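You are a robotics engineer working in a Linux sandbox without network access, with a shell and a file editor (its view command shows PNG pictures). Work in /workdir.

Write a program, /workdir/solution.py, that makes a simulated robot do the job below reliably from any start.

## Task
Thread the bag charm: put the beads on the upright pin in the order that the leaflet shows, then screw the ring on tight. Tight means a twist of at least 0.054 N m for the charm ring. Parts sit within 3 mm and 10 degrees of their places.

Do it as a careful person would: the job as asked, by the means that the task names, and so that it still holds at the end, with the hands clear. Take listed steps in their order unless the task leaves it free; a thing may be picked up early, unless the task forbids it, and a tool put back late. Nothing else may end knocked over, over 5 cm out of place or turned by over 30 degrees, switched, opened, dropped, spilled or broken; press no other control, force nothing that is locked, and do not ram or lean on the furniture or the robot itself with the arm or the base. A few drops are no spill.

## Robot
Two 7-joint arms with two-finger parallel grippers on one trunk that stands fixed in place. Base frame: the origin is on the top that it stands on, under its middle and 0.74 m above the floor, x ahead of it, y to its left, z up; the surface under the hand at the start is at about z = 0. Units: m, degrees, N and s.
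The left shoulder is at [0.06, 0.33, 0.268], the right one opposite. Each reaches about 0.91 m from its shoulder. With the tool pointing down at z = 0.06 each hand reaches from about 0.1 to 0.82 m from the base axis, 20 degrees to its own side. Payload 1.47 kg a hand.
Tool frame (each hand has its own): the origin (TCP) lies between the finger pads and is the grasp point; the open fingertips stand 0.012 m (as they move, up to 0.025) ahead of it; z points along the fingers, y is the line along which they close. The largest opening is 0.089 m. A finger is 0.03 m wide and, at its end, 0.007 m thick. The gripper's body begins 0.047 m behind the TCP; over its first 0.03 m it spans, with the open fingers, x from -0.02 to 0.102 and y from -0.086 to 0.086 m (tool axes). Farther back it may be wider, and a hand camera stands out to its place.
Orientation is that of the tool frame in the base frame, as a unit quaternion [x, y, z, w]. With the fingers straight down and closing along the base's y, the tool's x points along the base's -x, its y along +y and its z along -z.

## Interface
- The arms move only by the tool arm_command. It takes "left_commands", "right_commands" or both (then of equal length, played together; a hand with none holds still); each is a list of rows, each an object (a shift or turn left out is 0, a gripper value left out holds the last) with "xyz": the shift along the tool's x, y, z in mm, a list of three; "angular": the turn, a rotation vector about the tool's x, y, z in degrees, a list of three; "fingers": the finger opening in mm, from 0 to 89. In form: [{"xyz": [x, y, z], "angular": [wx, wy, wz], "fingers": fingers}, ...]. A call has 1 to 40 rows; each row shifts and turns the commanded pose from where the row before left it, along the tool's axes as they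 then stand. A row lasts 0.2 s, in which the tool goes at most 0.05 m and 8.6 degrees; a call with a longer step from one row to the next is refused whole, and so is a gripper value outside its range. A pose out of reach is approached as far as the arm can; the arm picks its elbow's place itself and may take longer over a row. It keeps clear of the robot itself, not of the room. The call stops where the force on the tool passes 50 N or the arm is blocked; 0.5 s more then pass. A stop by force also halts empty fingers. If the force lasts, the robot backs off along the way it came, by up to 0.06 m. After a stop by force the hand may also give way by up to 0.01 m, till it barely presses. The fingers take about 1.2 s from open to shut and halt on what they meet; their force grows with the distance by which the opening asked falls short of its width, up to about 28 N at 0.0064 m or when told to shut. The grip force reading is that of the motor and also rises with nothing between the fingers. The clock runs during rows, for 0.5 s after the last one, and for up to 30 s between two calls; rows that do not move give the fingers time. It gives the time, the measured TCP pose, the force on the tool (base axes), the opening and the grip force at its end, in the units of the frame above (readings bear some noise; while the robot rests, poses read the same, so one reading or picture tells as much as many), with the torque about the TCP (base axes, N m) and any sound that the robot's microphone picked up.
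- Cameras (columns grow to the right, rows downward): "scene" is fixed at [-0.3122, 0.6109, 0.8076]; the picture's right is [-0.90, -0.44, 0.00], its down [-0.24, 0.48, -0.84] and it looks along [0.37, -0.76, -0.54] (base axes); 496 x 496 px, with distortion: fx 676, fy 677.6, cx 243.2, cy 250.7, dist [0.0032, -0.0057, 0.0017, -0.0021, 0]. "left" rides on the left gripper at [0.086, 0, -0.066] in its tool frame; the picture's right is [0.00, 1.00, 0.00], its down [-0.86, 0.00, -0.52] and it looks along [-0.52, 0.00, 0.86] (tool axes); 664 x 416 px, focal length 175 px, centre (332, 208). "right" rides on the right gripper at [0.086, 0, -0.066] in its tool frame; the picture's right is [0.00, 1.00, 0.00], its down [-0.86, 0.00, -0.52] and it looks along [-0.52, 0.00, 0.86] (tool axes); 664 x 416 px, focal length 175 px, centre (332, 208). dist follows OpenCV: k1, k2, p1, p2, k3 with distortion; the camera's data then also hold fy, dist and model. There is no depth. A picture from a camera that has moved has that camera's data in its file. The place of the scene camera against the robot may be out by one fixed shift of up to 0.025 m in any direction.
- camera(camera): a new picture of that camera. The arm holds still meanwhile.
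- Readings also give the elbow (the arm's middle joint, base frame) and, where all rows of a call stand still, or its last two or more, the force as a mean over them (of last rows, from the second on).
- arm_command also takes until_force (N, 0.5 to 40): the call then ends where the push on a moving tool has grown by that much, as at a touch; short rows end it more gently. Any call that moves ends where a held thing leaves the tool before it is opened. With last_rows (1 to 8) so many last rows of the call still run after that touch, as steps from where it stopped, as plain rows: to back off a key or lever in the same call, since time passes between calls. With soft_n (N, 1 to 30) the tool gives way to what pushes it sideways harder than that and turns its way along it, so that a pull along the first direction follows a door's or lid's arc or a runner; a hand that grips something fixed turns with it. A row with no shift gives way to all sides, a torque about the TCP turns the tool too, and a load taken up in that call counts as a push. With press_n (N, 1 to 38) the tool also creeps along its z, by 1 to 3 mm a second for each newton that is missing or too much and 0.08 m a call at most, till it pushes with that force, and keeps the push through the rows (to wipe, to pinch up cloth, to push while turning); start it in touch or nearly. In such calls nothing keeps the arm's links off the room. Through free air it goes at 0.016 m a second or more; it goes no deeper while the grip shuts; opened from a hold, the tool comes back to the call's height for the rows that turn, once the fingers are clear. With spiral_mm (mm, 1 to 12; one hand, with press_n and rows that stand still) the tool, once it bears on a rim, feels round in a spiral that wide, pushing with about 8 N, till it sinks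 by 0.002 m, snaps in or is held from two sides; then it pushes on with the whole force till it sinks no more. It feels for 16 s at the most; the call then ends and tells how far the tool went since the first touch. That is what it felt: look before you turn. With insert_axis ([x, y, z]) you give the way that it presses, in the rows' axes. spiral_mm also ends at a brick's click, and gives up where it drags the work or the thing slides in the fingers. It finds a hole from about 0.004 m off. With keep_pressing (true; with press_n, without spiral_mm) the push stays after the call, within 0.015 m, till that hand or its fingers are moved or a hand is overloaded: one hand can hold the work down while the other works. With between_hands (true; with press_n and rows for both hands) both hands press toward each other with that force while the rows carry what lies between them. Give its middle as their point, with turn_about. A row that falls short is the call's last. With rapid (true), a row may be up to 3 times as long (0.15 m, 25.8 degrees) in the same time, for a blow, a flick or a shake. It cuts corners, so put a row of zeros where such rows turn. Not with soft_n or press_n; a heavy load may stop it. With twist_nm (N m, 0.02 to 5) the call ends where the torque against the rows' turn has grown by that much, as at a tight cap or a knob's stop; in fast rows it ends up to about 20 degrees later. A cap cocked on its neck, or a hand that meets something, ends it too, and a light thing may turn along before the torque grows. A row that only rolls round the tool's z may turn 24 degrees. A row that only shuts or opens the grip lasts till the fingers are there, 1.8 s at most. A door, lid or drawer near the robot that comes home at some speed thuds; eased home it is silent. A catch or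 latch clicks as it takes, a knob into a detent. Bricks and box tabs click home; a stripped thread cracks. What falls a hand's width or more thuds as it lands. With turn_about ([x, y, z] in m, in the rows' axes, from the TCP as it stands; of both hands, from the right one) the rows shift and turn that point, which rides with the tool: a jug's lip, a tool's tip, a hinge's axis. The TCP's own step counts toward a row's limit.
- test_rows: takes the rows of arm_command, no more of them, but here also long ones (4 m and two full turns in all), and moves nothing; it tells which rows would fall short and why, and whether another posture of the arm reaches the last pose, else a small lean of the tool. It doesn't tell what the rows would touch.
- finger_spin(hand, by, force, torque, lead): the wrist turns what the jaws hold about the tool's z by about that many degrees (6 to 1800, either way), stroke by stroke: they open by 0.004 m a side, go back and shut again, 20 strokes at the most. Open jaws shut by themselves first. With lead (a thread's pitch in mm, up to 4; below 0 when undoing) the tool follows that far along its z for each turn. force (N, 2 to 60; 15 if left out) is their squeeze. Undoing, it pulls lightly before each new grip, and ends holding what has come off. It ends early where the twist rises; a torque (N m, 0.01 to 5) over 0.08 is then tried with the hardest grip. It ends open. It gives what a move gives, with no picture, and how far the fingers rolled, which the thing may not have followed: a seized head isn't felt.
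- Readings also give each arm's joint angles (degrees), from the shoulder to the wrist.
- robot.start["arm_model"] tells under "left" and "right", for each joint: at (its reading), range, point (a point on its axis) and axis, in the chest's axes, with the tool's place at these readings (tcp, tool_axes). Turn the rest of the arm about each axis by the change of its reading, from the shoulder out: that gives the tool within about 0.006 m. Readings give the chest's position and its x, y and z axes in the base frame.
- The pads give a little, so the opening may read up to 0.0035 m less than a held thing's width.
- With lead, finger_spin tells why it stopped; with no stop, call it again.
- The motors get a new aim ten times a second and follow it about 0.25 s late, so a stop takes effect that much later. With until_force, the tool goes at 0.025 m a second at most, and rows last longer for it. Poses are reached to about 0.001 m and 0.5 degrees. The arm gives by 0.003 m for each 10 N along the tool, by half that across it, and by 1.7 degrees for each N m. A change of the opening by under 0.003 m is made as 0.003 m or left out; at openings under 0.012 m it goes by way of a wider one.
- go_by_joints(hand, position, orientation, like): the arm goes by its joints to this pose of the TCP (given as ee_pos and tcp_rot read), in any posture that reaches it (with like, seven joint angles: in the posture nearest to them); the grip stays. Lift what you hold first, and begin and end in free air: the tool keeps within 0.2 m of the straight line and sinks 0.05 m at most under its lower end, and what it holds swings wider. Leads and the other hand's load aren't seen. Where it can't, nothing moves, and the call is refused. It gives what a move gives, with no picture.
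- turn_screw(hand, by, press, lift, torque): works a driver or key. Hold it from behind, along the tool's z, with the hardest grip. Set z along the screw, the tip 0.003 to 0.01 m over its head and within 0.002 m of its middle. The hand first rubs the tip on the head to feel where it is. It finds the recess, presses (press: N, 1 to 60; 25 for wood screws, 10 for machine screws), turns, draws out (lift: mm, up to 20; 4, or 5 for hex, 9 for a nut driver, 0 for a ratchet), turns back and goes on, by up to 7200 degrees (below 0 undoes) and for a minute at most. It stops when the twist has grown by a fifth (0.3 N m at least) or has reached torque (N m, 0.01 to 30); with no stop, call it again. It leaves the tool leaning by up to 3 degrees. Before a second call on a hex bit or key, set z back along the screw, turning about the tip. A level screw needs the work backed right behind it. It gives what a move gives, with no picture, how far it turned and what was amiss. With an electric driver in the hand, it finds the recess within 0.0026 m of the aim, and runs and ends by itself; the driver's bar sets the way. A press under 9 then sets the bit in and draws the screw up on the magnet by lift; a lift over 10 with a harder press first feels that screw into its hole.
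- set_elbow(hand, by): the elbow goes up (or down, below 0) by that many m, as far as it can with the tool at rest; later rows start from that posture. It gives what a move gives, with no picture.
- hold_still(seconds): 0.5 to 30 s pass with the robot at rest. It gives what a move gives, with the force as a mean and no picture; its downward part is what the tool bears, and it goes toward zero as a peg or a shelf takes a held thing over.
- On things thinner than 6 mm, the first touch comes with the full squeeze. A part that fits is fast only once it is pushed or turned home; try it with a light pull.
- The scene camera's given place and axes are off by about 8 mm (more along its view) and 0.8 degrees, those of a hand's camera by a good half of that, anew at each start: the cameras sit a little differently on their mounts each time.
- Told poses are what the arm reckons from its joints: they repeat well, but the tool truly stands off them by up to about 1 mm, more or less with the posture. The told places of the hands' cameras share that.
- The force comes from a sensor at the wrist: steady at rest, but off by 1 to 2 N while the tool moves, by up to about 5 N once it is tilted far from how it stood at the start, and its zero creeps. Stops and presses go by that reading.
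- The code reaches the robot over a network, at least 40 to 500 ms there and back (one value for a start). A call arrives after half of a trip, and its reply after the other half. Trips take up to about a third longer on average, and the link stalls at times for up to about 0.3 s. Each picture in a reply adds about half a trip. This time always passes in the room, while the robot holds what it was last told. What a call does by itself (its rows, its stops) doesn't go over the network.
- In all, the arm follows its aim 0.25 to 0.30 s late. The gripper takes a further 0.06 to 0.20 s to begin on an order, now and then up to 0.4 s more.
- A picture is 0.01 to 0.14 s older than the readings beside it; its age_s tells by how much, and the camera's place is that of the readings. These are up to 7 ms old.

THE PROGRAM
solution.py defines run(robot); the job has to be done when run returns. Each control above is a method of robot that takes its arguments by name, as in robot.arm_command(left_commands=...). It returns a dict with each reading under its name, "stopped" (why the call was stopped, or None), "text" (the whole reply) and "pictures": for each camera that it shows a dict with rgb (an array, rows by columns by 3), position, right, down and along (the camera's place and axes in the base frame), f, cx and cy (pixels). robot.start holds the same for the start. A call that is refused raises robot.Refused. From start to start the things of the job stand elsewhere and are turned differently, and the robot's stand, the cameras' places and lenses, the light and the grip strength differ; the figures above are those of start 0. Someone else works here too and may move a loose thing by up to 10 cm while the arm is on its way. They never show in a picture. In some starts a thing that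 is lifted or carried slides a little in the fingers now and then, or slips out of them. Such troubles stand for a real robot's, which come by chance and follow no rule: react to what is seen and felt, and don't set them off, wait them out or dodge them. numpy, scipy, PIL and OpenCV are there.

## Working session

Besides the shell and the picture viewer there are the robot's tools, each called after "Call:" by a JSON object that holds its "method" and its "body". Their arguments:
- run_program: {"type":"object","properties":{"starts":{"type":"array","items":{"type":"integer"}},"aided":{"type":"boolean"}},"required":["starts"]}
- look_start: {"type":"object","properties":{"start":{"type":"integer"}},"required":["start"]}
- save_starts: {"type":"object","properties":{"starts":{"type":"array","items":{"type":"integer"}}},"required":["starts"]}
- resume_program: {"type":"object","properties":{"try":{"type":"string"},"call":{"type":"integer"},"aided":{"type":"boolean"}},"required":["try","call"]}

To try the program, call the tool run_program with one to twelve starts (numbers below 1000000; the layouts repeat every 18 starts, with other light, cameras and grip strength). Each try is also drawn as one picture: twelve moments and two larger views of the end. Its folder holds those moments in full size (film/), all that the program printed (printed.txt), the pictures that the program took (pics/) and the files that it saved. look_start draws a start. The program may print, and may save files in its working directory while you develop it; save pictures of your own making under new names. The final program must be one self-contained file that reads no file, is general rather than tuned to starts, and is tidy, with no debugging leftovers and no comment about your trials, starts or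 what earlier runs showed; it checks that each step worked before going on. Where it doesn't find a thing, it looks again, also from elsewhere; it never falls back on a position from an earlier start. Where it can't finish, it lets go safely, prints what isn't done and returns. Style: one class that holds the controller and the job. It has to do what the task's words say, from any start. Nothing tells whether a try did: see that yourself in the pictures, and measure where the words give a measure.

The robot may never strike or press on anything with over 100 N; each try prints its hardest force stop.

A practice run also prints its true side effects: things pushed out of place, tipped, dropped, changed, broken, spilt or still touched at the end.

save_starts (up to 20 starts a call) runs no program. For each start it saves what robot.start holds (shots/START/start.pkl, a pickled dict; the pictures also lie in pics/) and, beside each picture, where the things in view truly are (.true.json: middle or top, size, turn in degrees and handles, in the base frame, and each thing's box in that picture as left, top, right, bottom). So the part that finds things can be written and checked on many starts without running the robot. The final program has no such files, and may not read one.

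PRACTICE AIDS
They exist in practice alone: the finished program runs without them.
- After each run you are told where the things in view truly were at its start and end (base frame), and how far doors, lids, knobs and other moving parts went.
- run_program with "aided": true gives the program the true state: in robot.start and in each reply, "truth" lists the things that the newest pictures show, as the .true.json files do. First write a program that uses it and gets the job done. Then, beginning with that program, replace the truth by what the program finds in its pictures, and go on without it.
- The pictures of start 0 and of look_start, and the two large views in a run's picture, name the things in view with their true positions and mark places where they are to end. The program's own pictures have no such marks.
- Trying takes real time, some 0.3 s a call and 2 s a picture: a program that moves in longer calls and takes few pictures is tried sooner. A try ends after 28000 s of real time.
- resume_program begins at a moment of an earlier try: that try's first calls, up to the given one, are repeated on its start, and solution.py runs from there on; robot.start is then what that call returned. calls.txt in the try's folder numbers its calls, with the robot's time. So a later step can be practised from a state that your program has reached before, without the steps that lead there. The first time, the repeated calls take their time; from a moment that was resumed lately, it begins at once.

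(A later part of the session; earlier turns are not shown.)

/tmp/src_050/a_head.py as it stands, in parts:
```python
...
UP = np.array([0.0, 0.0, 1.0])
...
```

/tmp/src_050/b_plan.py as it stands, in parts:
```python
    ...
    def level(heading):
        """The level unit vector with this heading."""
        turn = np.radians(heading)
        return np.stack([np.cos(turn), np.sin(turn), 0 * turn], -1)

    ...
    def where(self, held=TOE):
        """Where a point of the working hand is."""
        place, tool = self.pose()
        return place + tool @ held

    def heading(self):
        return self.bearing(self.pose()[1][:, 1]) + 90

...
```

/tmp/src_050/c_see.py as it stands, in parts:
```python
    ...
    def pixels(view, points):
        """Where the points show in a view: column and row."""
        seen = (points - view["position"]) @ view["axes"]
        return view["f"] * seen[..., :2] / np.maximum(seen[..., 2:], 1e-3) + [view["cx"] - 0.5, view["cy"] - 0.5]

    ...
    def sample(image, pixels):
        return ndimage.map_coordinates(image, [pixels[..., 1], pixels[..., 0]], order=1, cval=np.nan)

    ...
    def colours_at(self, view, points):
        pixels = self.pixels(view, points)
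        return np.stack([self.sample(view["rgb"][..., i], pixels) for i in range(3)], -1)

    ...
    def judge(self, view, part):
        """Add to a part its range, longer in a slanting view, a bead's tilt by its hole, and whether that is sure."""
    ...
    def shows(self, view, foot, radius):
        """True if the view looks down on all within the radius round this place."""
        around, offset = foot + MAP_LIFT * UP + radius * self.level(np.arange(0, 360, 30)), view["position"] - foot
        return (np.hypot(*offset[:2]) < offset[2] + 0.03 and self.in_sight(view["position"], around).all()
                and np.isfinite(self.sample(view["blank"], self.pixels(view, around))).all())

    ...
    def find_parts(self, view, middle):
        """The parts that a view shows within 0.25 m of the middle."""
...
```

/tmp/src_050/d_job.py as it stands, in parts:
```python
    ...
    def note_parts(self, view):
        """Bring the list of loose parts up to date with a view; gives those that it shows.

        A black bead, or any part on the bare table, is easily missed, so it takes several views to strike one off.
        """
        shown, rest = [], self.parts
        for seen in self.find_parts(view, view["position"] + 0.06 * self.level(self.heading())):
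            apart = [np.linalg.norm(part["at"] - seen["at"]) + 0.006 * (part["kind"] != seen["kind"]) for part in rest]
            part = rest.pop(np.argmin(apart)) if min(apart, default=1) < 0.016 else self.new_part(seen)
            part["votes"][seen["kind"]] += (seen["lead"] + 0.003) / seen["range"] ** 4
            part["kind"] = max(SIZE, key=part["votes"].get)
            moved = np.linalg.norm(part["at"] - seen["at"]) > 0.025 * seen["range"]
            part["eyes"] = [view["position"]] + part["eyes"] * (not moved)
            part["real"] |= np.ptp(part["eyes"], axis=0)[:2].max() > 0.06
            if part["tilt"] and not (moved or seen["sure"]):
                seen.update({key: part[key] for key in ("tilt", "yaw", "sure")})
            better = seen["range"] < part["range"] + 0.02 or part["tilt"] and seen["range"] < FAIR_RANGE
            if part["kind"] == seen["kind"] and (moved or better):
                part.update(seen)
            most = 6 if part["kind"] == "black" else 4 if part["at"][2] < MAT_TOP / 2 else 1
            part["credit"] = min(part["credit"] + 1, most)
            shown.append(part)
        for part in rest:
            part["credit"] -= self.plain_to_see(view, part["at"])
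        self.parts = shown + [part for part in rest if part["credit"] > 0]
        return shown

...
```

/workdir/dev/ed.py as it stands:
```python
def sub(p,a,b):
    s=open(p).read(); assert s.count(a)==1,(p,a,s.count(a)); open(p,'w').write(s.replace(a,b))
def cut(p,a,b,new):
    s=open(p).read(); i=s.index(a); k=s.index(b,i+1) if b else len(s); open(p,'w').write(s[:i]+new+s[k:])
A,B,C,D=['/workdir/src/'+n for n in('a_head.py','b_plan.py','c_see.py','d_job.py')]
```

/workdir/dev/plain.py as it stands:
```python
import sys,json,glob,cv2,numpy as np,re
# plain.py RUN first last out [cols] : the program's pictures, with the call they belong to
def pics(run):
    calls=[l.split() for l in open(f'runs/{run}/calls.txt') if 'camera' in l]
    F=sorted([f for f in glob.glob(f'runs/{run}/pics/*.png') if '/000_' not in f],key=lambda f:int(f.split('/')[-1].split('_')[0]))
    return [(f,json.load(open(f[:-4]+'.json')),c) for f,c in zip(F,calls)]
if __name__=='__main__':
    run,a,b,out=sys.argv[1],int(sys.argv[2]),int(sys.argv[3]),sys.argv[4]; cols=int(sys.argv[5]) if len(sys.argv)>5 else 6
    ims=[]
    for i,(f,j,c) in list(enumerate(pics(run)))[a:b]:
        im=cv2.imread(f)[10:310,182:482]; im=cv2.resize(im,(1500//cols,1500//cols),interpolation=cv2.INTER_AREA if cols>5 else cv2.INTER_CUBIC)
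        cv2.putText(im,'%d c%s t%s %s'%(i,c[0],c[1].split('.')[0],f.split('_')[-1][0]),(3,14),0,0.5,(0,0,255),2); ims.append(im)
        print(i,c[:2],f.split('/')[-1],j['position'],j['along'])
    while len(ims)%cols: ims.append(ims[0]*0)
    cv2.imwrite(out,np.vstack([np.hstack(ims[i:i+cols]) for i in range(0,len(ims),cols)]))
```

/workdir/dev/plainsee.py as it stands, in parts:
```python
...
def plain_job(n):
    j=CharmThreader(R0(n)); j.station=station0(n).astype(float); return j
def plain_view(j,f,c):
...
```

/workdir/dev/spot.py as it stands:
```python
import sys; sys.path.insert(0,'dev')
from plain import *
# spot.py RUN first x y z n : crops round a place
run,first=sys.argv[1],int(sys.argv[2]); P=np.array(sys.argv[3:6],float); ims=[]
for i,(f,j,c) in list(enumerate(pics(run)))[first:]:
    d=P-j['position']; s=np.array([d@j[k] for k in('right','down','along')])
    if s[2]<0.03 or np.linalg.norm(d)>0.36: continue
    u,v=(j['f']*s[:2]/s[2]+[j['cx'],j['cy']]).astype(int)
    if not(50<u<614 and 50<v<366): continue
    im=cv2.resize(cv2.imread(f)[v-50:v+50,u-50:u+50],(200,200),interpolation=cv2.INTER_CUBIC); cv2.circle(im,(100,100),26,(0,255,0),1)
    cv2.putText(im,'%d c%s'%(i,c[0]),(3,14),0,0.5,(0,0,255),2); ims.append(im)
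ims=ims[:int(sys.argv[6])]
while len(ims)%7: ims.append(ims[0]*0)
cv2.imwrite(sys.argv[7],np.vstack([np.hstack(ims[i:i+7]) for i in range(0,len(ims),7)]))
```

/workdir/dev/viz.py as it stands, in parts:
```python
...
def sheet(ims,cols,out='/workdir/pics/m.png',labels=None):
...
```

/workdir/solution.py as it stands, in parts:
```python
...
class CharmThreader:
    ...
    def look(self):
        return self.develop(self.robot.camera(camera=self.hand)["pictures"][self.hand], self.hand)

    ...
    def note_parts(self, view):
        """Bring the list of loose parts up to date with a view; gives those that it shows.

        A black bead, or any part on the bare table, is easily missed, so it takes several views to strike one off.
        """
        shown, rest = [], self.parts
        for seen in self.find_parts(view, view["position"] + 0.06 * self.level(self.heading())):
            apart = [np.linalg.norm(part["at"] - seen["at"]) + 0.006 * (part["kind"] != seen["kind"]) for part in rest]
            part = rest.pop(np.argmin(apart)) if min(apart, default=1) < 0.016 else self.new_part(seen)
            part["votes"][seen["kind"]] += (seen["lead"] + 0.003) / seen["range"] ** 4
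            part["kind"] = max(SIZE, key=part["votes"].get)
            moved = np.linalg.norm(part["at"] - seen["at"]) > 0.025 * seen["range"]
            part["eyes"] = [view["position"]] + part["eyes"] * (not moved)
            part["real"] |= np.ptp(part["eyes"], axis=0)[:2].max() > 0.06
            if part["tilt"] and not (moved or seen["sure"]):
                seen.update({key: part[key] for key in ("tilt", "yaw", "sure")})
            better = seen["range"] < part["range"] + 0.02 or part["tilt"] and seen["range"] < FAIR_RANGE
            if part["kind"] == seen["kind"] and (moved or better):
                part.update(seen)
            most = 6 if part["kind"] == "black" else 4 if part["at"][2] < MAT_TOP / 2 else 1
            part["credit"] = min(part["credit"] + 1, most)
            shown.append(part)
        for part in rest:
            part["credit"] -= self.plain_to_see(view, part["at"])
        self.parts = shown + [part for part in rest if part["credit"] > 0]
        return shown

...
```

Call:
{"method": "save_starts", "body": {"starts": [74,78,82,84,85]}}

```text
shots/74: start.pkl, pics/000_scene.true.json, pics/000_right.true.json, pics/000_left.true.json
shots/78: start.pkl, pics/000_scene.true.json, pics/000_right.true.json, pics/000_left.true.json
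shots/82: start.pkl, pics/000_scene.true.json, pics/000_right.true.json, pics/000_left.true.json
shots/84: start.pkl, pics/000_scene.true.json, pics/000_right.true.json, pics/000_left.true.json
shots/85: start.pkl, pics/000_scene.true.json, pics/000_right.true.json, pics/000_left.true.json
```

```bash
cd /workdir && export OMP_NUM_THREADS=1 OPENBLAS_NUM_THREADS=1; cat > /tmp/r2.py <<'E'
import sys; sys.path.insert(0,'/workdir/dev')
from plainsee import *
ims=[];labs=[]
for n,r,c in ((78,[1,2,21,22,23,24,25,30,31],(0.206,-0.19)),(74,range(12,17),(0.195,-0.44)),(82,range(9,12),(0.146,-0.145))):
    j=plain_job(n); j.stack_top=0.11; P=pics('050_start%d'%n); c=np.r_[c,0.006]
    for i in r:
        f,cam,call=P[i]; v=plain_view(j,f,cam); got=[]; m=j.match
        def match(*a):
            p=m(*a)
            if np.linalg.norm((p['at']-c)[:2])<0.03: got.append(j.judge(v,dict(p)))
            return p
        j.match=match; F=j.find_parts(v,v['position']+0.06*j.level(j.heading())); j.match=m
        print(n,i,j.shows(v,c,0.008),[(p['kind'],int(p['tilt']),round(float(p['likeness']),3),np.round((p['at']-c)[:2]*1000).tolist()) for p in got],'=>',[(p['kind'],int(p['tilt'])) for p in F if np.linalg.norm((p['at']-c)[:2])<0.03])
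        g=c*[1,1,0]+0.013*UP+np.stack(np.meshgrid(*[np.arange(-40,40,0.5)/1000]*2,[0]),-1)[:,:,0]; ims.append(np.nan_to_num(j.colours_at(v,g))*np.where(np.isnan(j.sample(v['blank'],j.pixels(v,g))),0.5,1.3)[...,None]); labs.append('%d:%d'%(n,i))
sheet(ims,9,labels=labs)
E
python /tmp/r2.py; grep -n "def sheet" -A8 dev/viz.py | head -12
```

```text
78 1 True [('red', 0, 0.977, [-2.0, -2.0])] => [('red', 0)]
78 2 False [] => []
78 21 True [('red', 90, 0.986, [-0.0, 0.0])] => [('red', 90)]
78 22 True [('red', 0, 0.984, [0.0, -0.0])] => [('red', 0)]
78 23 True [('red', 90, 0.986, [0.0, -0.0])] => [('red', 90)]
78 24 True [('red', 0, 0.991, [-1.0, 1.0])] => [('red', 0)]
78 25 True [('red', 90, 0.981, [-0.0, -0.0])] => [('red', 90)]
78 30 True [('red', 0, 0.986, [-0.0, -0.0])] => [('red', 0)]
78 31 True [('red', 0, 0.987, [-0.0, 0.0])] => [('red', 0)]
74 12 True [('pink', 0, 0.988, [-7.0, -7.0])] => [('pink', 0)]
74 13 True [] => []
74 14 True [('pink', 0, 0.772, [-2.0, 12.0]), ('pink', 0, 0.955, [-2.0, 18.0])] => [('pink', 0)]
74 15 True [('pink', 0, 0.987, [-1.0, 21.0])] => [('pink', 0)]
74 16 True [('pink', 0, 0.989, [-1.0, 21.0])] => [('pink', 0)]
82 9 True [('white', 0, 0.949, [-1.0, 10.0]), ('white', 0, 0.963, [-1.0, 10.0])] => [('white', 0)]
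82 10 True [('white', 0, 0.937, [-22.0, -12.0]), ('white', 0, 0.973, [-22.0, -12.0])] => [('white', 0)]
82 11 False [('white', 0, 0.965, [-22.0, -11.0]), ('white', 0, 0.976, [-22.0, -11.0])] => [('white', 0)]
13:def sheet(ims,cols,out='/workdir/pics/m.png',labels=None):
14-    h=max(i.shape[0] for i in ims); w=max(i.shape[1] for i in ims); rows=-(-len(ims)//cols); M=np.zeros((rows*h,cols*w,3),np.uint8)
15-    for k,i in enumerate(ims):
16-        i=np.clip(i,0,255).astype(np.uint8)
17-        if i.ndim==2: i=np.dstack([i]*3)
18-        i=np.ascontiguousarray(i)
19-        if labels: cv2.putText(i,str(labels[k]),(2,11),0,0.4,(255,255,0),1)
20-        M[k//cols*h:k//cols*h+i.shape[0],k%cols*w:k%cols*w+i.shape[1]]=i
21-    cv2.imwrite(out,M[...,::-1])
```

View /workdir/pics/m.png

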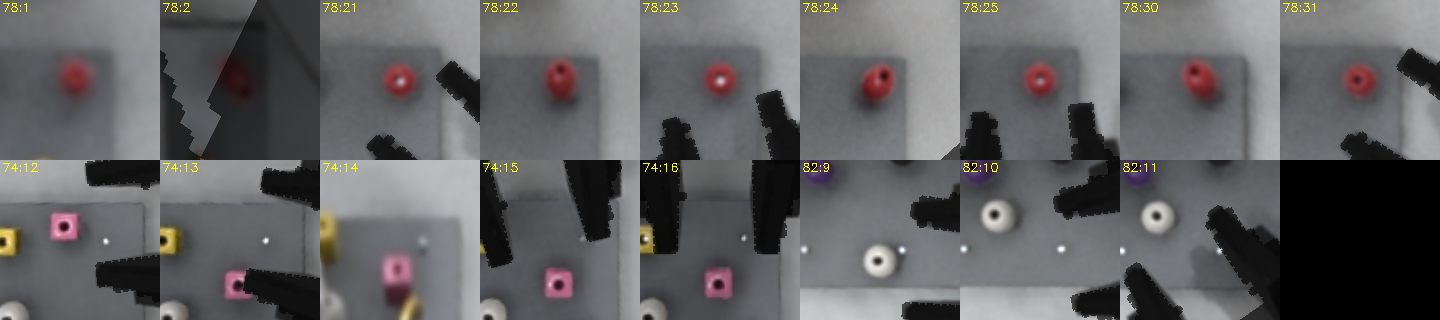

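```bash
cd /workdir && export OMP_NUM_THREADS=1 OPENBLAS_NUM_THREADS=1; python - <<'E'
exec(open('dev/ed.py').read())
sub(D,'''            if part["tilt"] and not (moved or seen["sure"]):
''','''            if (part["tilt"] or part["sure"] and part["failures"]) and not (moved or seen["sure"]):
''')
E
cat > /tmp/r3.py <<'E'
import sys; sys.path.insert(0,'/workdir/dev')
from plainsee import *
for n,r,kind in ((78,[1,21,22,23,24,25],'red'),(85,range(24,43),'white')):
    j=plain_job(n); j.stack_top=0.10; P=pics('050_start%d'%n)
    for i in r:
        f,cam,call=P[i]; v=plain_view(j,f,cam); sh=j.note_parts(v)
        print(n,i,call[0],[(p['at'].round(3).tolist(),int(p['tilt']),int(p['yaw']),bool(p['sure']),round(float(p['range']),2),any(p is q for q in sh)) for p in j.parts if p['kind']==kind])
        for p in j.parts: p['failures']+=i>20
E
python /tmp/r3.py; python dev/spot.py 050_start85 24 0.606 0.405 0.013 21 /tmp/m.png
```

```text
78 1 13 [([0.204, -0.192, 0.006], 0, 0, False, 0.39, True)]
78 21 258 [([0.206, -0.19, 0.006], 90, 0, False, 0.19, True)]
78 22 262 [([0.206, -0.19, 0.006], 0, 0, True, 0.27, True)]
78 23 267 [([0.206, -0.19, 0.006], 0, 0, True, 0.19, True)]
78 24 271 [([0.206, -0.19, 0.006], 0, 0, True, 0.19, True)]
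78 25 276 [([0.206, -0.19, 0.006], 0, 0, True, 0.19, True)]
85 24 263 [([0.614, 0.392, 0.006], 0, 0, False, 0.26, True)]
85 25 267 [([0.612, 0.39, 0.006], 0, 0, False, 0.26, True)]
85 26 273 [([0.613, 0.385, 0.006], 90, 71, True, 0.27, True)]
85 27 281 [([0.614, 0.392, 0.006], 90, 0, False, 0.21, True), ([0.59, 0.336, 0.0], 90, 0, False, 0.16, True)]
85 28 286 [([0.616, 0.392, 0.006], 90, 0, False, 0.25, True), ([0.59, 0.336, 0.0], 90, 0, False, 0.16, False)]
85 29 290 [([0.616, 0.388, 0.006], 90, 0, False, 0.27, True), ([0.59, 0.336, 0.0], 90, 0, False, 0.16, False)]
85 30 297 [([0.613, 0.385, 0.006], 90, 0, False, 0.25, True), ([0.59, 0.336, 0.0], 90, 0, False, 0.16, False)]
85 31 301 [([0.612, 0.386, 0.006], 90, 0, False, 0.26, True), ([0.59, 0.336, 0.0], 90, 0, False, 0.16, False)]
85 32 307 [([0.613, 0.39, 0.006], 90, 0, False, 0.26, True), ([0.59, 0.336, 0.0], 90, 0, False, 0.16, False)]
85 33 313 [([0.612, 0.389, 0.006], 90, 0, False, 0.22, True), ([0.59, 0.336, 0.0], 90, 0, False, 0.16, False)]
85 34 337 [([0.611, 0.377, 0.006], 90, 0, False, 0.18, True), ([0.59, 0.336, 0.0], 90, 0, False, 0.16, False)]
85 35 341 [([0.612, 0.38, 0.006], 90, 0, False, 0.25, True)]
85 36 348 [([0.615, 0.374, 0.006], 0, 0, False, 0.25, True)]
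85 37 356 [([0.614, 0.374, 0.006], 90, 0, False, 0.22, True)]
85 38 382 [([0.609, 0.382, 0.006], 90, 0, False, 0.17, True)]
85 39 387 [([0.606, 0.383, 0.006], 90, 0, False, 0.27, True)]
85 40 392 [([0.61, 0.381, 0.006], 90, 119, True, 0.27, True)]
85 41 398 [([0.608, 0.385, 0.006], 90, -67, True, 0.23, True)]
85 42 421 [([0.61, 0.372, 0.006], 0, 0, True, 0.18, True)]
```

View /tmp/m.png

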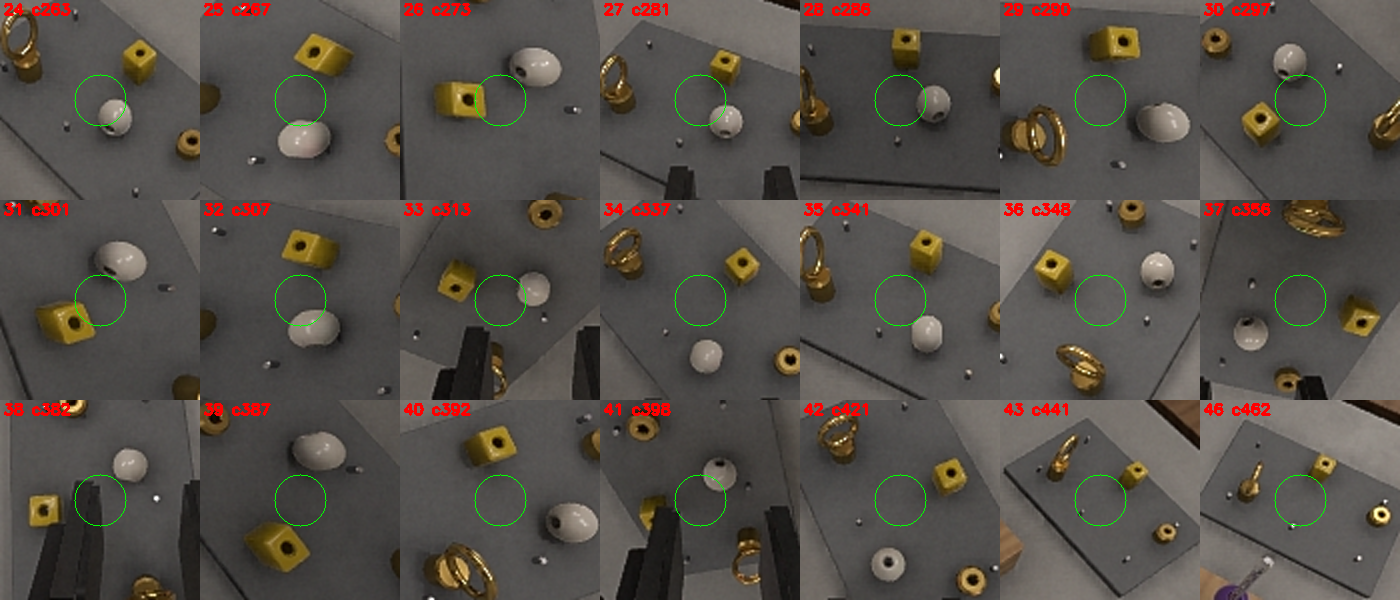

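```bash
cd /workdir && python - <<'E'
exec(open('dev/ed.py').read())
sub(D,'''so it takes several views to strike one off.
''','''so it takes several views to strike one off.
        A peg may shine through a bead's hole, so a view that shows no hole does not overrule a second, sure look.
''')
E
awk 'length>120' src/*.py; cat src/[a-z]_*.py > solution.py && python -c "import solution" && rm -rf /tmp/src_051 && cp -r src /tmp/src_051; grep -nE "open\(|pickle|truth|print\(" solution.py
```

```text
1644:        print(f"Done: the beads are on the pin, and the ring bore a twist of {twist:.2f} N m.")
1649:        print(f"Not done: {undone}. Reason: {reason}.")
```

Call:
{"method": "run_program", "body": {"starts": [86,87,88,89,90,91,92,93,94,95,96,97]}}

```text
start 86: the program ran to its end; ended at 1322 s after 581 calls; force stops 0; side effects: none; picture: runs/052_start86/film.png
truly, at the start (base frame, m): gold flat bead middle [0.2, -0.156, 0.01], turned -78.0 degrees; teal round bead middle [0.114, -0.395, 0.013], turned -99.0 degrees; white round bead middle [0.13, -0.154, 0.013], turned -123.0 degrees; pink square bead middle [0.205, -0.45, 0.013], turned -82.0 degrees; purple round bead middle [0.097, -0.188, 0.013], turned -91.0 degrees; white round bead middle [0.157, -0.39, 0.013], turned -86.0 degrees; red round bead middle [0.201, -0.197, 0.013], turned -78.0 degrees; gold flat bead middle [0.126, -0.446, 0.01], turned -108.0 degrees; charm ring middle [0.19, -0.384, 0.022], turned -100.0 degrees; bag charm leaflet middle [0.392, -0.224, 0.133], turned -81.0 degrees; pink gift box right front ear middle [0.047, -0.776, 0.002], turned to -0.0 degrees (shut 90.0, open 0.0); pink gift box wall top middle [0.156, -0.743, 0.002], turned to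 -0.0 degrees (shut 90.0, open 0.0); pink gift box inner wall middle [0.156, -0.713, 0.002], turned to -0.0 degrees (shut 90.0, open 0.0); powder compact middle [0.086, -0.62, 0.009], turned -90.0 degrees; pink gift box front wall middle [0.156, -0.774, 0.002], turned to -0.0 degrees (shut 90.0, open 0.0); pink gift box right side middle [0.047, -0.868, 0.002], turned to -0.0 degrees (shut 90.0, open 0.0)
truly, at the end (base frame, m): gold flat bead middle [0.176, -0.289, 0.037], turned -84.0 degrees; teal round bead middle [0.176, -0.29, 0.048], turned -74.0 degrees; white round bead middle [0.176, -0.29, 0.062], turned 2.0 degrees; pink square bead middle [0.176, -0.29, 0.075], turned -2.0 degrees; purple round bead middle [0.176, -0.29, 0.089], turned -112.0 degrees; white round bead middle [0.176, -0.29, 0.103], turned -49.0 degrees; red round bead middle [0.176, -0.29, 0.117], turned -79.0 degrees; gold flat bead middle [0.176, -0.29, 0.128], turned -29.0 degrees; charm ring middle [0.176, -0.29, 0.15], turned -38.0 degrees; charm pin middle [0.176, -0.29, 0.073], turned -91.0 degrees; black round bead middle [0.156, -0.19, 0.013], turned -90.0 degrees; bag charm leaflet middle [0.392, -0.224, 0.133], turned -81.0 degrees; yellow square bead middle [0.156, -0.44, 0.013], turned -90.0 degrees; mascara carton middle [0.206, -0.62, 0.009], turned -87.0 degrees; powder compact middle [0.086, -0.62, 0.009], turned -90.0 degrees
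truly, parts that move: pink gift box right front ear turns from 90 (shut) to 0 (open) degrees: -0 at the start, -0 to -0 on the way, -0 at the end; pink gift box wall top turns from 90 (shut) to 0 (open) degrees: -0 at the start, -0 to -0 on the way, -0 at the end; pink gift box inner wall turns from 90 (shut) to 0 (open) degrees: -0 at the start, -0 to -0 on the way, -0 at the end; pink gift box front wall turns from 90 (shut) to 0 (open) degrees: -0 at the start, -0 to -0 on the way, -0 at the end; pink gift box right side turns from 90 (shut) to 0 (open) degrees: -0 at the start, -0 to -0 on the way, -0 at the end; pink gift box left front ear turns from 90 (shut) to 0 (open) degrees: -0 at the start, -0 to -0 on the way, -0 at the end
Done: the beads are on the pin, and the ring bore a twist of 0.12 N m.

start 87: the program ran to its end; ended at 1097 s after 477 calls; force stops 0; side effects: none; picture: runs/052_start87/film.png
truly, at the start (base frame, m): gold flat bead middle [0.188, -0.147, 0.01], turned -93.0 degrees; teal round bead middle [0.117, -0.399, 0.013], turned -88.0 degrees; white round bead middle [0.116, -0.154, 0.013], turned -95.0 degrees; pink square bead middle [0.216, -0.438, 0.013], turned -100.0 degrees; purple round bead middle [0.102, -0.197, 0.013], turned -98.0 degrees; white round bead middle [0.152, -0.379, 0.013], turned -86.0 degrees; red round bead middle [0.202, -0.182, 0.013], turned -88.0 degrees; gold flat bead middle [0.121, -0.431, 0.01], turned -87.0 degrees; charm ring middle [0.19, -0.383, 0.022], turned -92.0 degrees; pink gift box right front ear middle [0.047, -0.776, 0.002], turned to -0.0 degrees (shut 90.0, open 0.0); pink gift box wall top middle [0.156, -0.743, 0.002], turned to -0.0 degrees (shut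 90.0, open 0.0); pink gift box inner wall middle [0.156, -0.713, 0.002], turned to -0.0 degrees (shut 90.0, open 0.0); powder compact middle [0.086, -0.62, 0.009], turned -90.0 degrees; pink gift box front wall middle [0.156, -0.774, 0.002], turned to -0.0 degrees (shut 90.0, open 0.0); pink gift box right side middle [0.047, -0.868, 0.002], turned to -0.0 degrees (shut 90.0, open 0.0); mascara carton middle [0.206, -0.62, 0.009], turned -87.0 degrees
truly, at the end (base frame, m): teal round bead middle [0.176, -0.289, 0.048], turned -53.0 degrees; white round bead middle [0.177, -0.29, 0.062], turned -101.0 degrees; pink square bead middle [0.176, -0.29, 0.075], turned 5.0 degrees; purple round bead middle [0.176, -0.29, 0.089], turned -80.0 degrees; white round bead middle [0.176, -0.29, 0.103], turned -91.0 degrees; red round bead middle [0.176, -0.29, 0.117], turned -66.0 degrees; gold flat bead middle [0.176, -0.29, 0.128], turned -19.0 degrees; charm ring middle [0.176, -0.29, 0.15], turned -25.0 degrees; charm pin middle [0.176, -0.29, 0.073], turned -91.0 degrees; black round bead middle [0.156, -0.19, 0.013], turned -90.0 degrees; yellow square bead middle [0.156, -0.44, 0.013], turned -90.0 degrees; bag charm leaflet middle [0.407, -0.199, 0.133], turned -76.0 degrees; mascara carton middle [0.206, -0.62, 0.009], turned -87.0 degrees; powder compact middle [0.086, -0.62, 0.009], turned -90.0 degrees
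truly, parts that move: pink gift box right front ear turns from 90 (shut) to 0 (open) degrees: -0 at the start, -0 to -0 on the way, -0 at the end; pink gift box wall top turns from 90 (shut) to 0 (open) degrees: -0 at the start, -0 to -0 on the way, -0 at the end; pink gift box inner wall turns from 90 (shut) to 0 (open) degrees: -0 at the start, -0 to -0 on the way, -0 at the end; pink gift box front wall turns from 90 (shut) to 0 (open) degrees: -0 at the start, -0 to -0 on the way, -0 at the end; pink gift box right side turns from 90 (shut) to 0 (open) degrees: -0 at the start, -0 to -0 on the way, -0 at the end; pink gift box left front ear turns from 90 (shut) to 0 (open) degrees: -0 at the start, -0 to -0 on the way, -0 at the end
Done: the beads are on the pin, and the ring bore a twist of 0.23 N m.

start 88: the program ran to its end; ended at 1162 s after 495 calls; force stops 0; side effects: none; picture: runs/052_start88/film.png
truly, at the start (base frame, m): gold flat bead middle [0.191, -0.136, 0.01], turned -104.0 degrees; teal round bead middle [0.109, -0.398, 0.013], turned -85.0 degrees; white round bead middle [0.127, -0.138, 0.013], turned -85.0 degrees; pink square bead middle [0.21, -0.427, 0.013], turned -85.0 degrees; purple round bead middle [0.097, -0.175, 0.013], turned -84.0 degrees; white round bead middle [0.141, -0.401, 0.013], turned -82.0 degrees; red round bead middle [0.216, -0.196, 0.013], turned -86.0 degrees; gold flat bead middle [0.108, -0.454, 0.01], turned -93.0 degrees; charm ring middle [0.191, -0.382, 0.022], turned -76.0 degrees; bag charm leaflet middle [0.454, -0.239, 0.133], turned -84.0 degrees; pink gift box right front ear middle [0.047, -0.776, 0.002], turned to -0.0 degrees (shut 90.0, open 0.0); pink gift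 box wall top middle [0.156, -0.743, 0.002], turned to -0.0 degrees (shut 90.0, open 0.0); powder compact middle [0.086, -0.62, 0.009], turned -90.0 degrees; pink gift box inner wall middle [0.156, -0.713, 0.002], turned to -0.0 degrees (shut 90.0, open 0.0); pink gift box front wall middle [0.156, -0.774, 0.002], turned to -0.0 degrees (shut 90.0, open 0.0); pink gift box right side middle [0.047, -0.868, 0.002], turned to -0.0 degrees (shut 90.0, open 0.0)
truly, at the end (base frame, m): gold flat bead middle [0.176, -0.291, 0.037], turned -93.0 degrees; teal round bead middle [0.176, -0.291, 0.048], turned -38.0 degrees; white round bead middle [0.176, -0.291, 0.062], turned -60.0 degrees; pink square bead middle [0.175, -0.29, 0.075], turned -2.0 degrees; purple round bead middle [0.176, -0.29, 0.089], turned -18.0 degrees; white round bead middle [0.176, -0.29, 0.103], turned 2.0 degrees; red round bead middle [0.175, -0.29, 0.117], turned -67.0 degrees; gold flat bead middle [0.176, -0.29, 0.128], turned -34.0 degrees; charm ring middle [0.176, -0.29, 0.15], turned -2.0 degrees; charm pin middle [0.176, -0.29, 0.073], turned -91.0 degrees; black round bead middle [0.156, -0.19, 0.013], turned -90.0 degrees; yellow square bead middle [0.156, -0.44, 0.013], turned -90.0 degrees; bag charm leaflet middle [0.454, -0.239, 0.133], turned -84.0 degrees; mascara carton middle [0.206, -0.62, 0.009], turned -87.0 degrees; powder compact middle [0.086, -0.62, 0.009], turned -90.0 degrees
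truly, parts that move: pink gift box right front ear turns from 90 (shut) to 0 (open) degrees: -0 at the start, -0 to -0 on the way, -0 at the end; pink gift box wall top turns from 90 (shut) to 0 (open) degrees: -0 at the start, -0 to -0 on the way, -0 at the end; pink gift box inner wall turns from 90 (shut) to 0 (open) degrees: -0 at the start, -0 to -0 on the way, -0 at the end; pink gift box front wall turns from 90 (shut) to 0 (open) degrees: -0 at the start, -0 to -0 on the way, -0 at the end; pink gift box right side turns from 90 (shut) to 0 (open) degrees: -0 at the start, -0 to -0 on the way, -0 at the end; pink gift box left front ear turns from 90 (shut) to 0 (open) degrees: -0 at the start, -0 to -0 on the way, -0 at the end
Done: the beads are on the pin, and the ring bore a twist of 0.14 N m.

start 89: the program ran to its end; ended at 990 s after 454 calls; force stops 0; side effects: none; picture: runs/052_start89/film.png
truly, at the start (base frame, m): gold flat bead middle [0.198, -0.139, 0.01], turned -100.0 degrees; teal round bead middle [0.112, -0.414, 0.013], turned -100.0 degrees; white round bead middle [0.134, -0.132, 0.013], turned -100.0 degrees; pink square bead middle [0.192, -0.44, 0.013], turned -84.0 degrees; purple round bead middle [0.092, -0.187, 0.013], turned -97.0 degrees; white round bead middle [0.145, -0.384, 0.013], turned -81.0 degrees; red round bead middle [0.197, -0.194, 0.013], turned -122.0 degrees; gold flat bead middle [0.109, -0.452, 0.01], turned -96.0 degrees; charm ring middle [0.187, -0.395, 0.022], turned -83.0 degrees; pink gift box right front ear middle [0.047, -0.776, 0.002], turned to -0.0 degrees (shut 90.0, open 0.0); pink gift box wall top middle [0.156, -0.743, 0.002], turned to -0.0 degrees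 (shut 90.0, open 0.0); pink gift box inner wall middle [0.156, -0.713, 0.002], turned to -0.0 degrees (shut 90.0, open 0.0); powder compact middle [0.086, -0.62, 0.009], turned -90.0 degrees; pink gift box front wall middle [0.156, -0.774, 0.002], turned to -0.0 degrees (shut 90.0, open 0.0); pink gift box right side middle [0.047, -0.868, 0.002], turned to -0.0 degrees (shut 90.0, open 0.0); pink gift box middle [0.156, -0.868, 0.002], turned 180.0 degrees
truly, at the end (base frame, m): gold flat bead middle [0.176, -0.291, 0.037], turned -58.0 degrees; teal round bead middle [0.177, -0.29, 0.048], turned -68.0 degrees; white round bead middle [0.176, -0.29, 0.062], turned -76.0 degrees; pink square bead middle [0.176, -0.29, 0.075], turned 0.0 degrees; purple round bead middle [0.176, -0.29, 0.089], turned -59.0 degrees; white round bead middle [0.176, -0.29, 0.103], turned -24.0 degrees; red round bead middle [0.176, -0.291, 0.117], turned -97.0 degrees; gold flat bead middle [0.176, -0.29, 0.128], turned 42.0 degrees; charm ring middle [0.176, -0.29, 0.15], turned 1.0 degrees; charm pin middle [0.176, -0.29, 0.073], turned -91.0 degrees; black round bead middle [0.156, -0.19, 0.013], turned -90.0 degrees; yellow square bead middle [0.157, -0.44, 0.013], turned -90.0 degrees; bag charm leaflet middle [0.438, -0.247, 0.133], turned -103.0 degrees; mascara carton middle [0.206, -0.62, 0.009], turned -87.0 degrees; powder compact middle [0.086, -0.62, 0.009], turned -90.0 degrees
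truly, parts that move: pink gift box right front ear turns from 90 (shut) to 0 (open) degrees: -0 at the start, -0 to -0 on the way, -0 at the end; pink gift box wall top turns from 90 (shut) to 0 (open) degrees: -0 at the start, -0 to -0 on the way, -0 at the end; pink gift box inner wall turns from 90 (shut) to 0 (open) degrees: -0 at the start, -0 to -0 on the way, -0 at the end; pink gift box front wall turns from 90 (shut) to 0 (open) degrees: -0 at the start, -0 to -0 on the way, -0 at the end; pink gift box right side turns from 90 (shut) to 0 (open) degrees: -0 at the start, -0 to -0 on the way, -0 at the end; pink gift box left front ear turns from 90 (shut) to 0 (open) degrees: -0 at the start, -0 to -0 on the way, -0 at the end
Done: the beads are on the pin, and the ring bore a twist of 0.13 N m.

start 90: the program ran to its end; ended at 2162 s after 893 calls; force stops 0; side effects: none; picture: runs/052_start90/film.png
truly, at the start (base frame, m): gold flat bead middle [0.217, -0.149, 0.01], turned -92.0 degrees; teal round bead middle [0.118, -0.395, 0.013], turned -93.0 degrees; white round bead middle [0.161, -0.132, 0.013], turned -87.0 degrees; pink square bead middle [0.216, -0.449, 0.013], turned -86.0 degrees; purple round bead middle [0.096, -0.154, 0.013], turned -117.0 degrees; white round bead middle [0.153, -0.41, 0.013], turned -89.0 degrees; red round bead middle [0.192, -0.203, 0.013], turned -90.0 degrees; gold flat bead middle [0.119, -0.446, 0.01], turned -70.0 degrees; charm ring middle [0.202, -0.399, 0.022], turned -103.0 degrees; pink gift box right front ear middle [0.047, -0.776, 0.002], turned to -0.0 degrees (shut 90.0, open 0.0); pink gift box wall top middle [0.156, -0.743, 0.002], turned to -0.0 degrees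 (shut 90.0, open 0.0); pink gift box inner wall middle [0.156, -0.713, 0.002], turned to -0.0 degrees (shut 90.0, open 0.0); powder compact middle [0.086, -0.62, 0.009], turned -90.0 degrees; pink gift box front wall middle [0.156, -0.774, 0.002], turned to -0.0 degrees (shut 90.0, open 0.0); pink gift box right side middle [0.047, -0.868, 0.002], turned to -0.0 degrees (shut 90.0, open 0.0); mascara carton middle [0.206, -0.62, 0.009], turned -87.0 degrees
truly, at the end (base frame, m): gold flat bead middle [0.176, -0.289, 0.037], turned -58.0 degrees; teal round bead middle [0.176, -0.289, 0.048], turned -69.0 degrees; white round bead middle [0.176, -0.29, 0.103], turned 154.0 degrees; pink square bead middle [0.176, -0.289, 0.075], turned 0.0 degrees; purple round bead middle [0.176, -0.29, 0.089], turned -98.0 degrees; white round bead middle [0.176, -0.289, 0.062], turned -43.0 degrees; red round bead middle [0.176, -0.29, 0.117], turned -85.0 degrees; gold flat bead middle [0.176, -0.29, 0.128], turned 38.0 degrees; charm ring middle [0.176, -0.29, 0.15], turned 92.0 degrees; charm pin middle [0.176, -0.29, 0.073], turned -91.0 degrees; black round bead middle [0.156, -0.19, 0.013], turned -90.0 degrees; bag charm leaflet middle [0.419, -0.29, 0.133], turned -90.0 degrees; yellow square bead middle [0.156, -0.44, 0.013], turned -90.0 degrees; mascara carton middle [0.206, -0.62, 0.009], turned -87.0 degrees; powder compact middle [0.086, -0.62, 0.009], turned -90.0 degrees
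truly, parts that move: pink gift box right front ear turns from 90 (shut) to 0 (open) degrees: -0 at the start, -0 to -0 on the way, -0 at the end; pink gift box wall top turns from 90 (shut) to 0 (open) degrees: -0 at the start, -0 to -0 on the way, -0 at the end; pink gift box inner wall turns from 90 (shut) to 0 (open) degrees: -0 at the start, -0 to -0 on the way, -0 at the end; pink gift box front wall turns from 90 (shut) to 0 (open) degrees: -0 at the start, -0 to -0 on the way, -0 at the end; pink gift box right side turns from 90 (shut) to 0 (open) degrees: -0 at the start, -0 to -0 on the way, -0 at the end; pink gift box left front ear turns from 90 (shut) to 0 (open) degrees: -0 at the start, -0 to -0 on the way, -0 at the end
Done: the beads are on the pin, and the ring bore a twist of 0.10 N m.

start 91: the program ran to its end; ended at 1066 s after 506 calls; force stops 0; side effects: chm bead1 on the floor; picture: runs/052_start91/film.png
truly, at the start (base frame, m): gold flat bead middle [0.447, 0.186, 0.01], turned 63.0 degrees; teal round bead middle [0.633, 0.342, 0.013], turned 51.0 degrees; white round bead middle [0.398, 0.214, 0.013], turned 59.0 degrees; pink square bead middle [0.587, 0.468, 0.013], turned 44.0 degrees; purple round bead middle [0.486, 0.218, 0.013], turned 45.0 degrees; white round bead middle [0.603, 0.394, 0.013], turned 45.0 degrees; red round bead middle [0.398, 0.274, 0.013], turned 49.0 degrees; gold flat bead middle [0.65, 0.382, 0.01], turned 47.0 degrees; charm ring middle [0.56, 0.412, 0.022], turned 43.0 degrees; bag charm leaflet middle [0.334, 0.491, 0.133], turned 40.0 degrees; charm pin middle [0.504, 0.33, 0.073], turned 45.0 degrees
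truly, at the end (base frame, m): gold flat bead middle [0.504, 0.33, 0.037], turned 101.0 degrees; white round bead middle [0.398, 0.214, 0.013], turned 59.0 degrees; pink square bead middle [0.587, 0.468, 0.013], turned 44.0 degrees; purple round bead middle [0.486, 0.218, 0.013], turned 45.0 degrees; white round bead middle [0.603, 0.394, 0.013], turned 45.0 degrees; red round bead middle [0.398, 0.274, 0.013], turned 49.0 degrees; gold flat bead middle [0.65, 0.382, 0.01], turned 47.0 degrees; charm ring middle [0.56, 0.412, 0.022], turned 43.0 degrees; nail buffer block middle [0.338, -0.083, 0.045], turned 45.0 degrees; pink polish bottle middle [0.288, -0.132, 0.035], turned 45.0 degrees; pink gift box left front ear middle [0.784, 0.737, 0.002], turned to -0.0 degrees (shut 90.0, open 0.0); mascara carton middle [0.716, 0.585, 0.009], turned 48.0 degrees; pink gift box inner wall middle [0.817, 0.615, 0.002], turned to -0.0 degrees (shut 90.0, open 0.0); pink gift box wall top middle [0.839, 0.637, 0.002], turned to -0.0 degrees (shut 90.0, open 0.0); pink gift box front wall middle [0.86, 0.659, 0.002], turned to -0.0 degrees (shut 90.0, open 0.0); pink gift box left side middle [0.85, 0.802, 0.002], turned to -0.0 degrees (shut 90.0, open 0.0)
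truly, parts that move: pink gift box inner wall turns from 90 (shut) to 0 (open) degrees: -0 at the start, -0 to -0 on the way, -0 at the end; pink gift box wall top turns from 90 (shut) to 0 (open) degrees: -0 at the start, -0 to -0 on the way, -0 at the end; pink gift box right front ear turns from 90 (shut) to 0 (open) degrees: -0 at the start, -0 to -0 on the way, -0 at the end; pink gift box front wall turns from 90 (shut) to 0 (open) degrees: -0 at the start, -0 to -0 on the way, -0 at the end; pink gift box left front ear turns from 90 (shut) to 0 (open) degrees: -0 at the start, -0 to -0 on the way, -0 at the end; pink gift box left side turns from 90 (shut) to 0 (open) degrees: -0 at the start, -0 to -0 on the way, -0 at the end
Not done: teal, white, pink, purple, white, red, gold, ring, tightening the ring. Reason: no teal part is to be seen.

start 92: the program ran to its end; ended at 1030 s after 421 calls; force stops 0; side effects: none; picture: runs/052_start92/film.png
truly, at the start (base frame, m): gold flat bead middle [0.196, -0.136, 0.01], turned -89.0 degrees; teal round bead middle [0.121, -0.396, 0.013], turned -89.0 degrees; pink square bead middle [0.186, -0.448, 0.013], turned -89.0 degrees; white round bead middle [0.159, -0.402, 0.013], turned -92.0 degrees; red round bead middle [0.187, -0.191, 0.013], turned -87.0 degrees; gold flat bead middle [0.099, -0.435, 0.01], turned -95.0 degrees; charm ring middle [0.199, -0.382, 0.022], turned -63.0 degrees; pink gift box right front ear middle [0.047, -0.776, 0.002], turned to -0.0 degrees (shut 90.0, open 0.0); pink gift box wall top middle [0.156, -0.743, 0.002], turned to -0.0 degrees (shut 90.0, open 0.0); pink gift box inner wall middle [0.156, -0.713, 0.002], turned to -0.0 degrees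 (shut 90.0, open 0.0); powder compact middle [0.086, -0.62, 0.009], turned -90.0 degrees; pink gift box front wall middle [0.156, -0.774, 0.002], turned to -0.0 degrees (shut 90.0, open 0.0); pink gift box right side middle [0.047, -0.868, 0.002], turned to -0.0 degrees (shut 90.0, open 0.0); bag charm leaflet middle [0.404, -0.262, 0.133], turned -77.0 degrees; mascara carton middle [0.206, -0.62, 0.009], turned -87.0 degrees; pink gift box middle [0.156, -0.868, 0.002], turned 180.0 degrees
truly, at the end (base frame, m): gold flat bead middle [0.176, -0.29, 0.037], turned -68.0 degrees; teal round bead middle [0.176, -0.29, 0.048], turned -68.0 degrees; white round bead middle [0.176, -0.29, 0.062], turned -105.0 degrees; pink square bead middle [0.177, -0.29, 0.075], turned 1.0 degrees; purple round bead middle [0.176, -0.29, 0.089], turned -114.0 degrees; white round bead middle [0.176, -0.29, 0.103], turned -17.0 degrees; red round bead middle [0.176, -0.29, 0.117], turned -89.0 degrees; gold flat bead middle [0.176, -0.29, 0.128], turned -80.0 degrees; charm ring middle [0.176, -0.29, 0.15], turned -18.0 degrees; charm pin middle [0.176, -0.29, 0.073], turned -91.0 degrees; black round bead middle [0.156, -0.19, 0.013], turned -90.0 degrees; bag charm leaflet middle [0.404, -0.262, 0.133], turned -77.0 degrees; yellow square bead middle [0.156, -0.44, 0.013], turned -90.0 degrees; nail buffer block middle [0.002, 0.12, 0.045], turned -90.0 degrees; pink polish bottle middle [0.002, 0.19, 0.035], turned -90.0 degrees; mascara carton middle [0.206, -0.62, 0.009], turned -87.0 degrees
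truly, parts that move: pink gift box right front ear turns from 90 (shut) to 0 (open) degrees: -0 at the start, -0 to -0 on the way, -0 at the end; pink gift box wall top turns from 90 (shut) to 0 (open) degrees: -0 at the start, -0 to -0 on the way, -0 at the end; pink gift box inner wall turns from 90 (shut) to 0 (open) degrees: -0 at the start, -0 to -0 on the way, -0 at the end; pink gift box front wall turns from 90 (shut) to 0 (open) degrees: -0 at the start, -0 to -0 on the way, -0 at the end; pink gift box right side turns from 90 (shut) to 0 (open) degrees: -0 at the start, -0 to -0 on the way, -0 at the end; pink gift box left front ear turns from 90 (shut) to 0 (open) degrees: -0 at the start, -0 to -0 on the way, -0 at the end
Done: the beads are on the pin, and the ring bore a twist of 0.11 N m.

start 93: the program ran to its end; ended at 1137 s after 480 calls; force stops 0; side effects: none; picture: runs/052_start93/film.png
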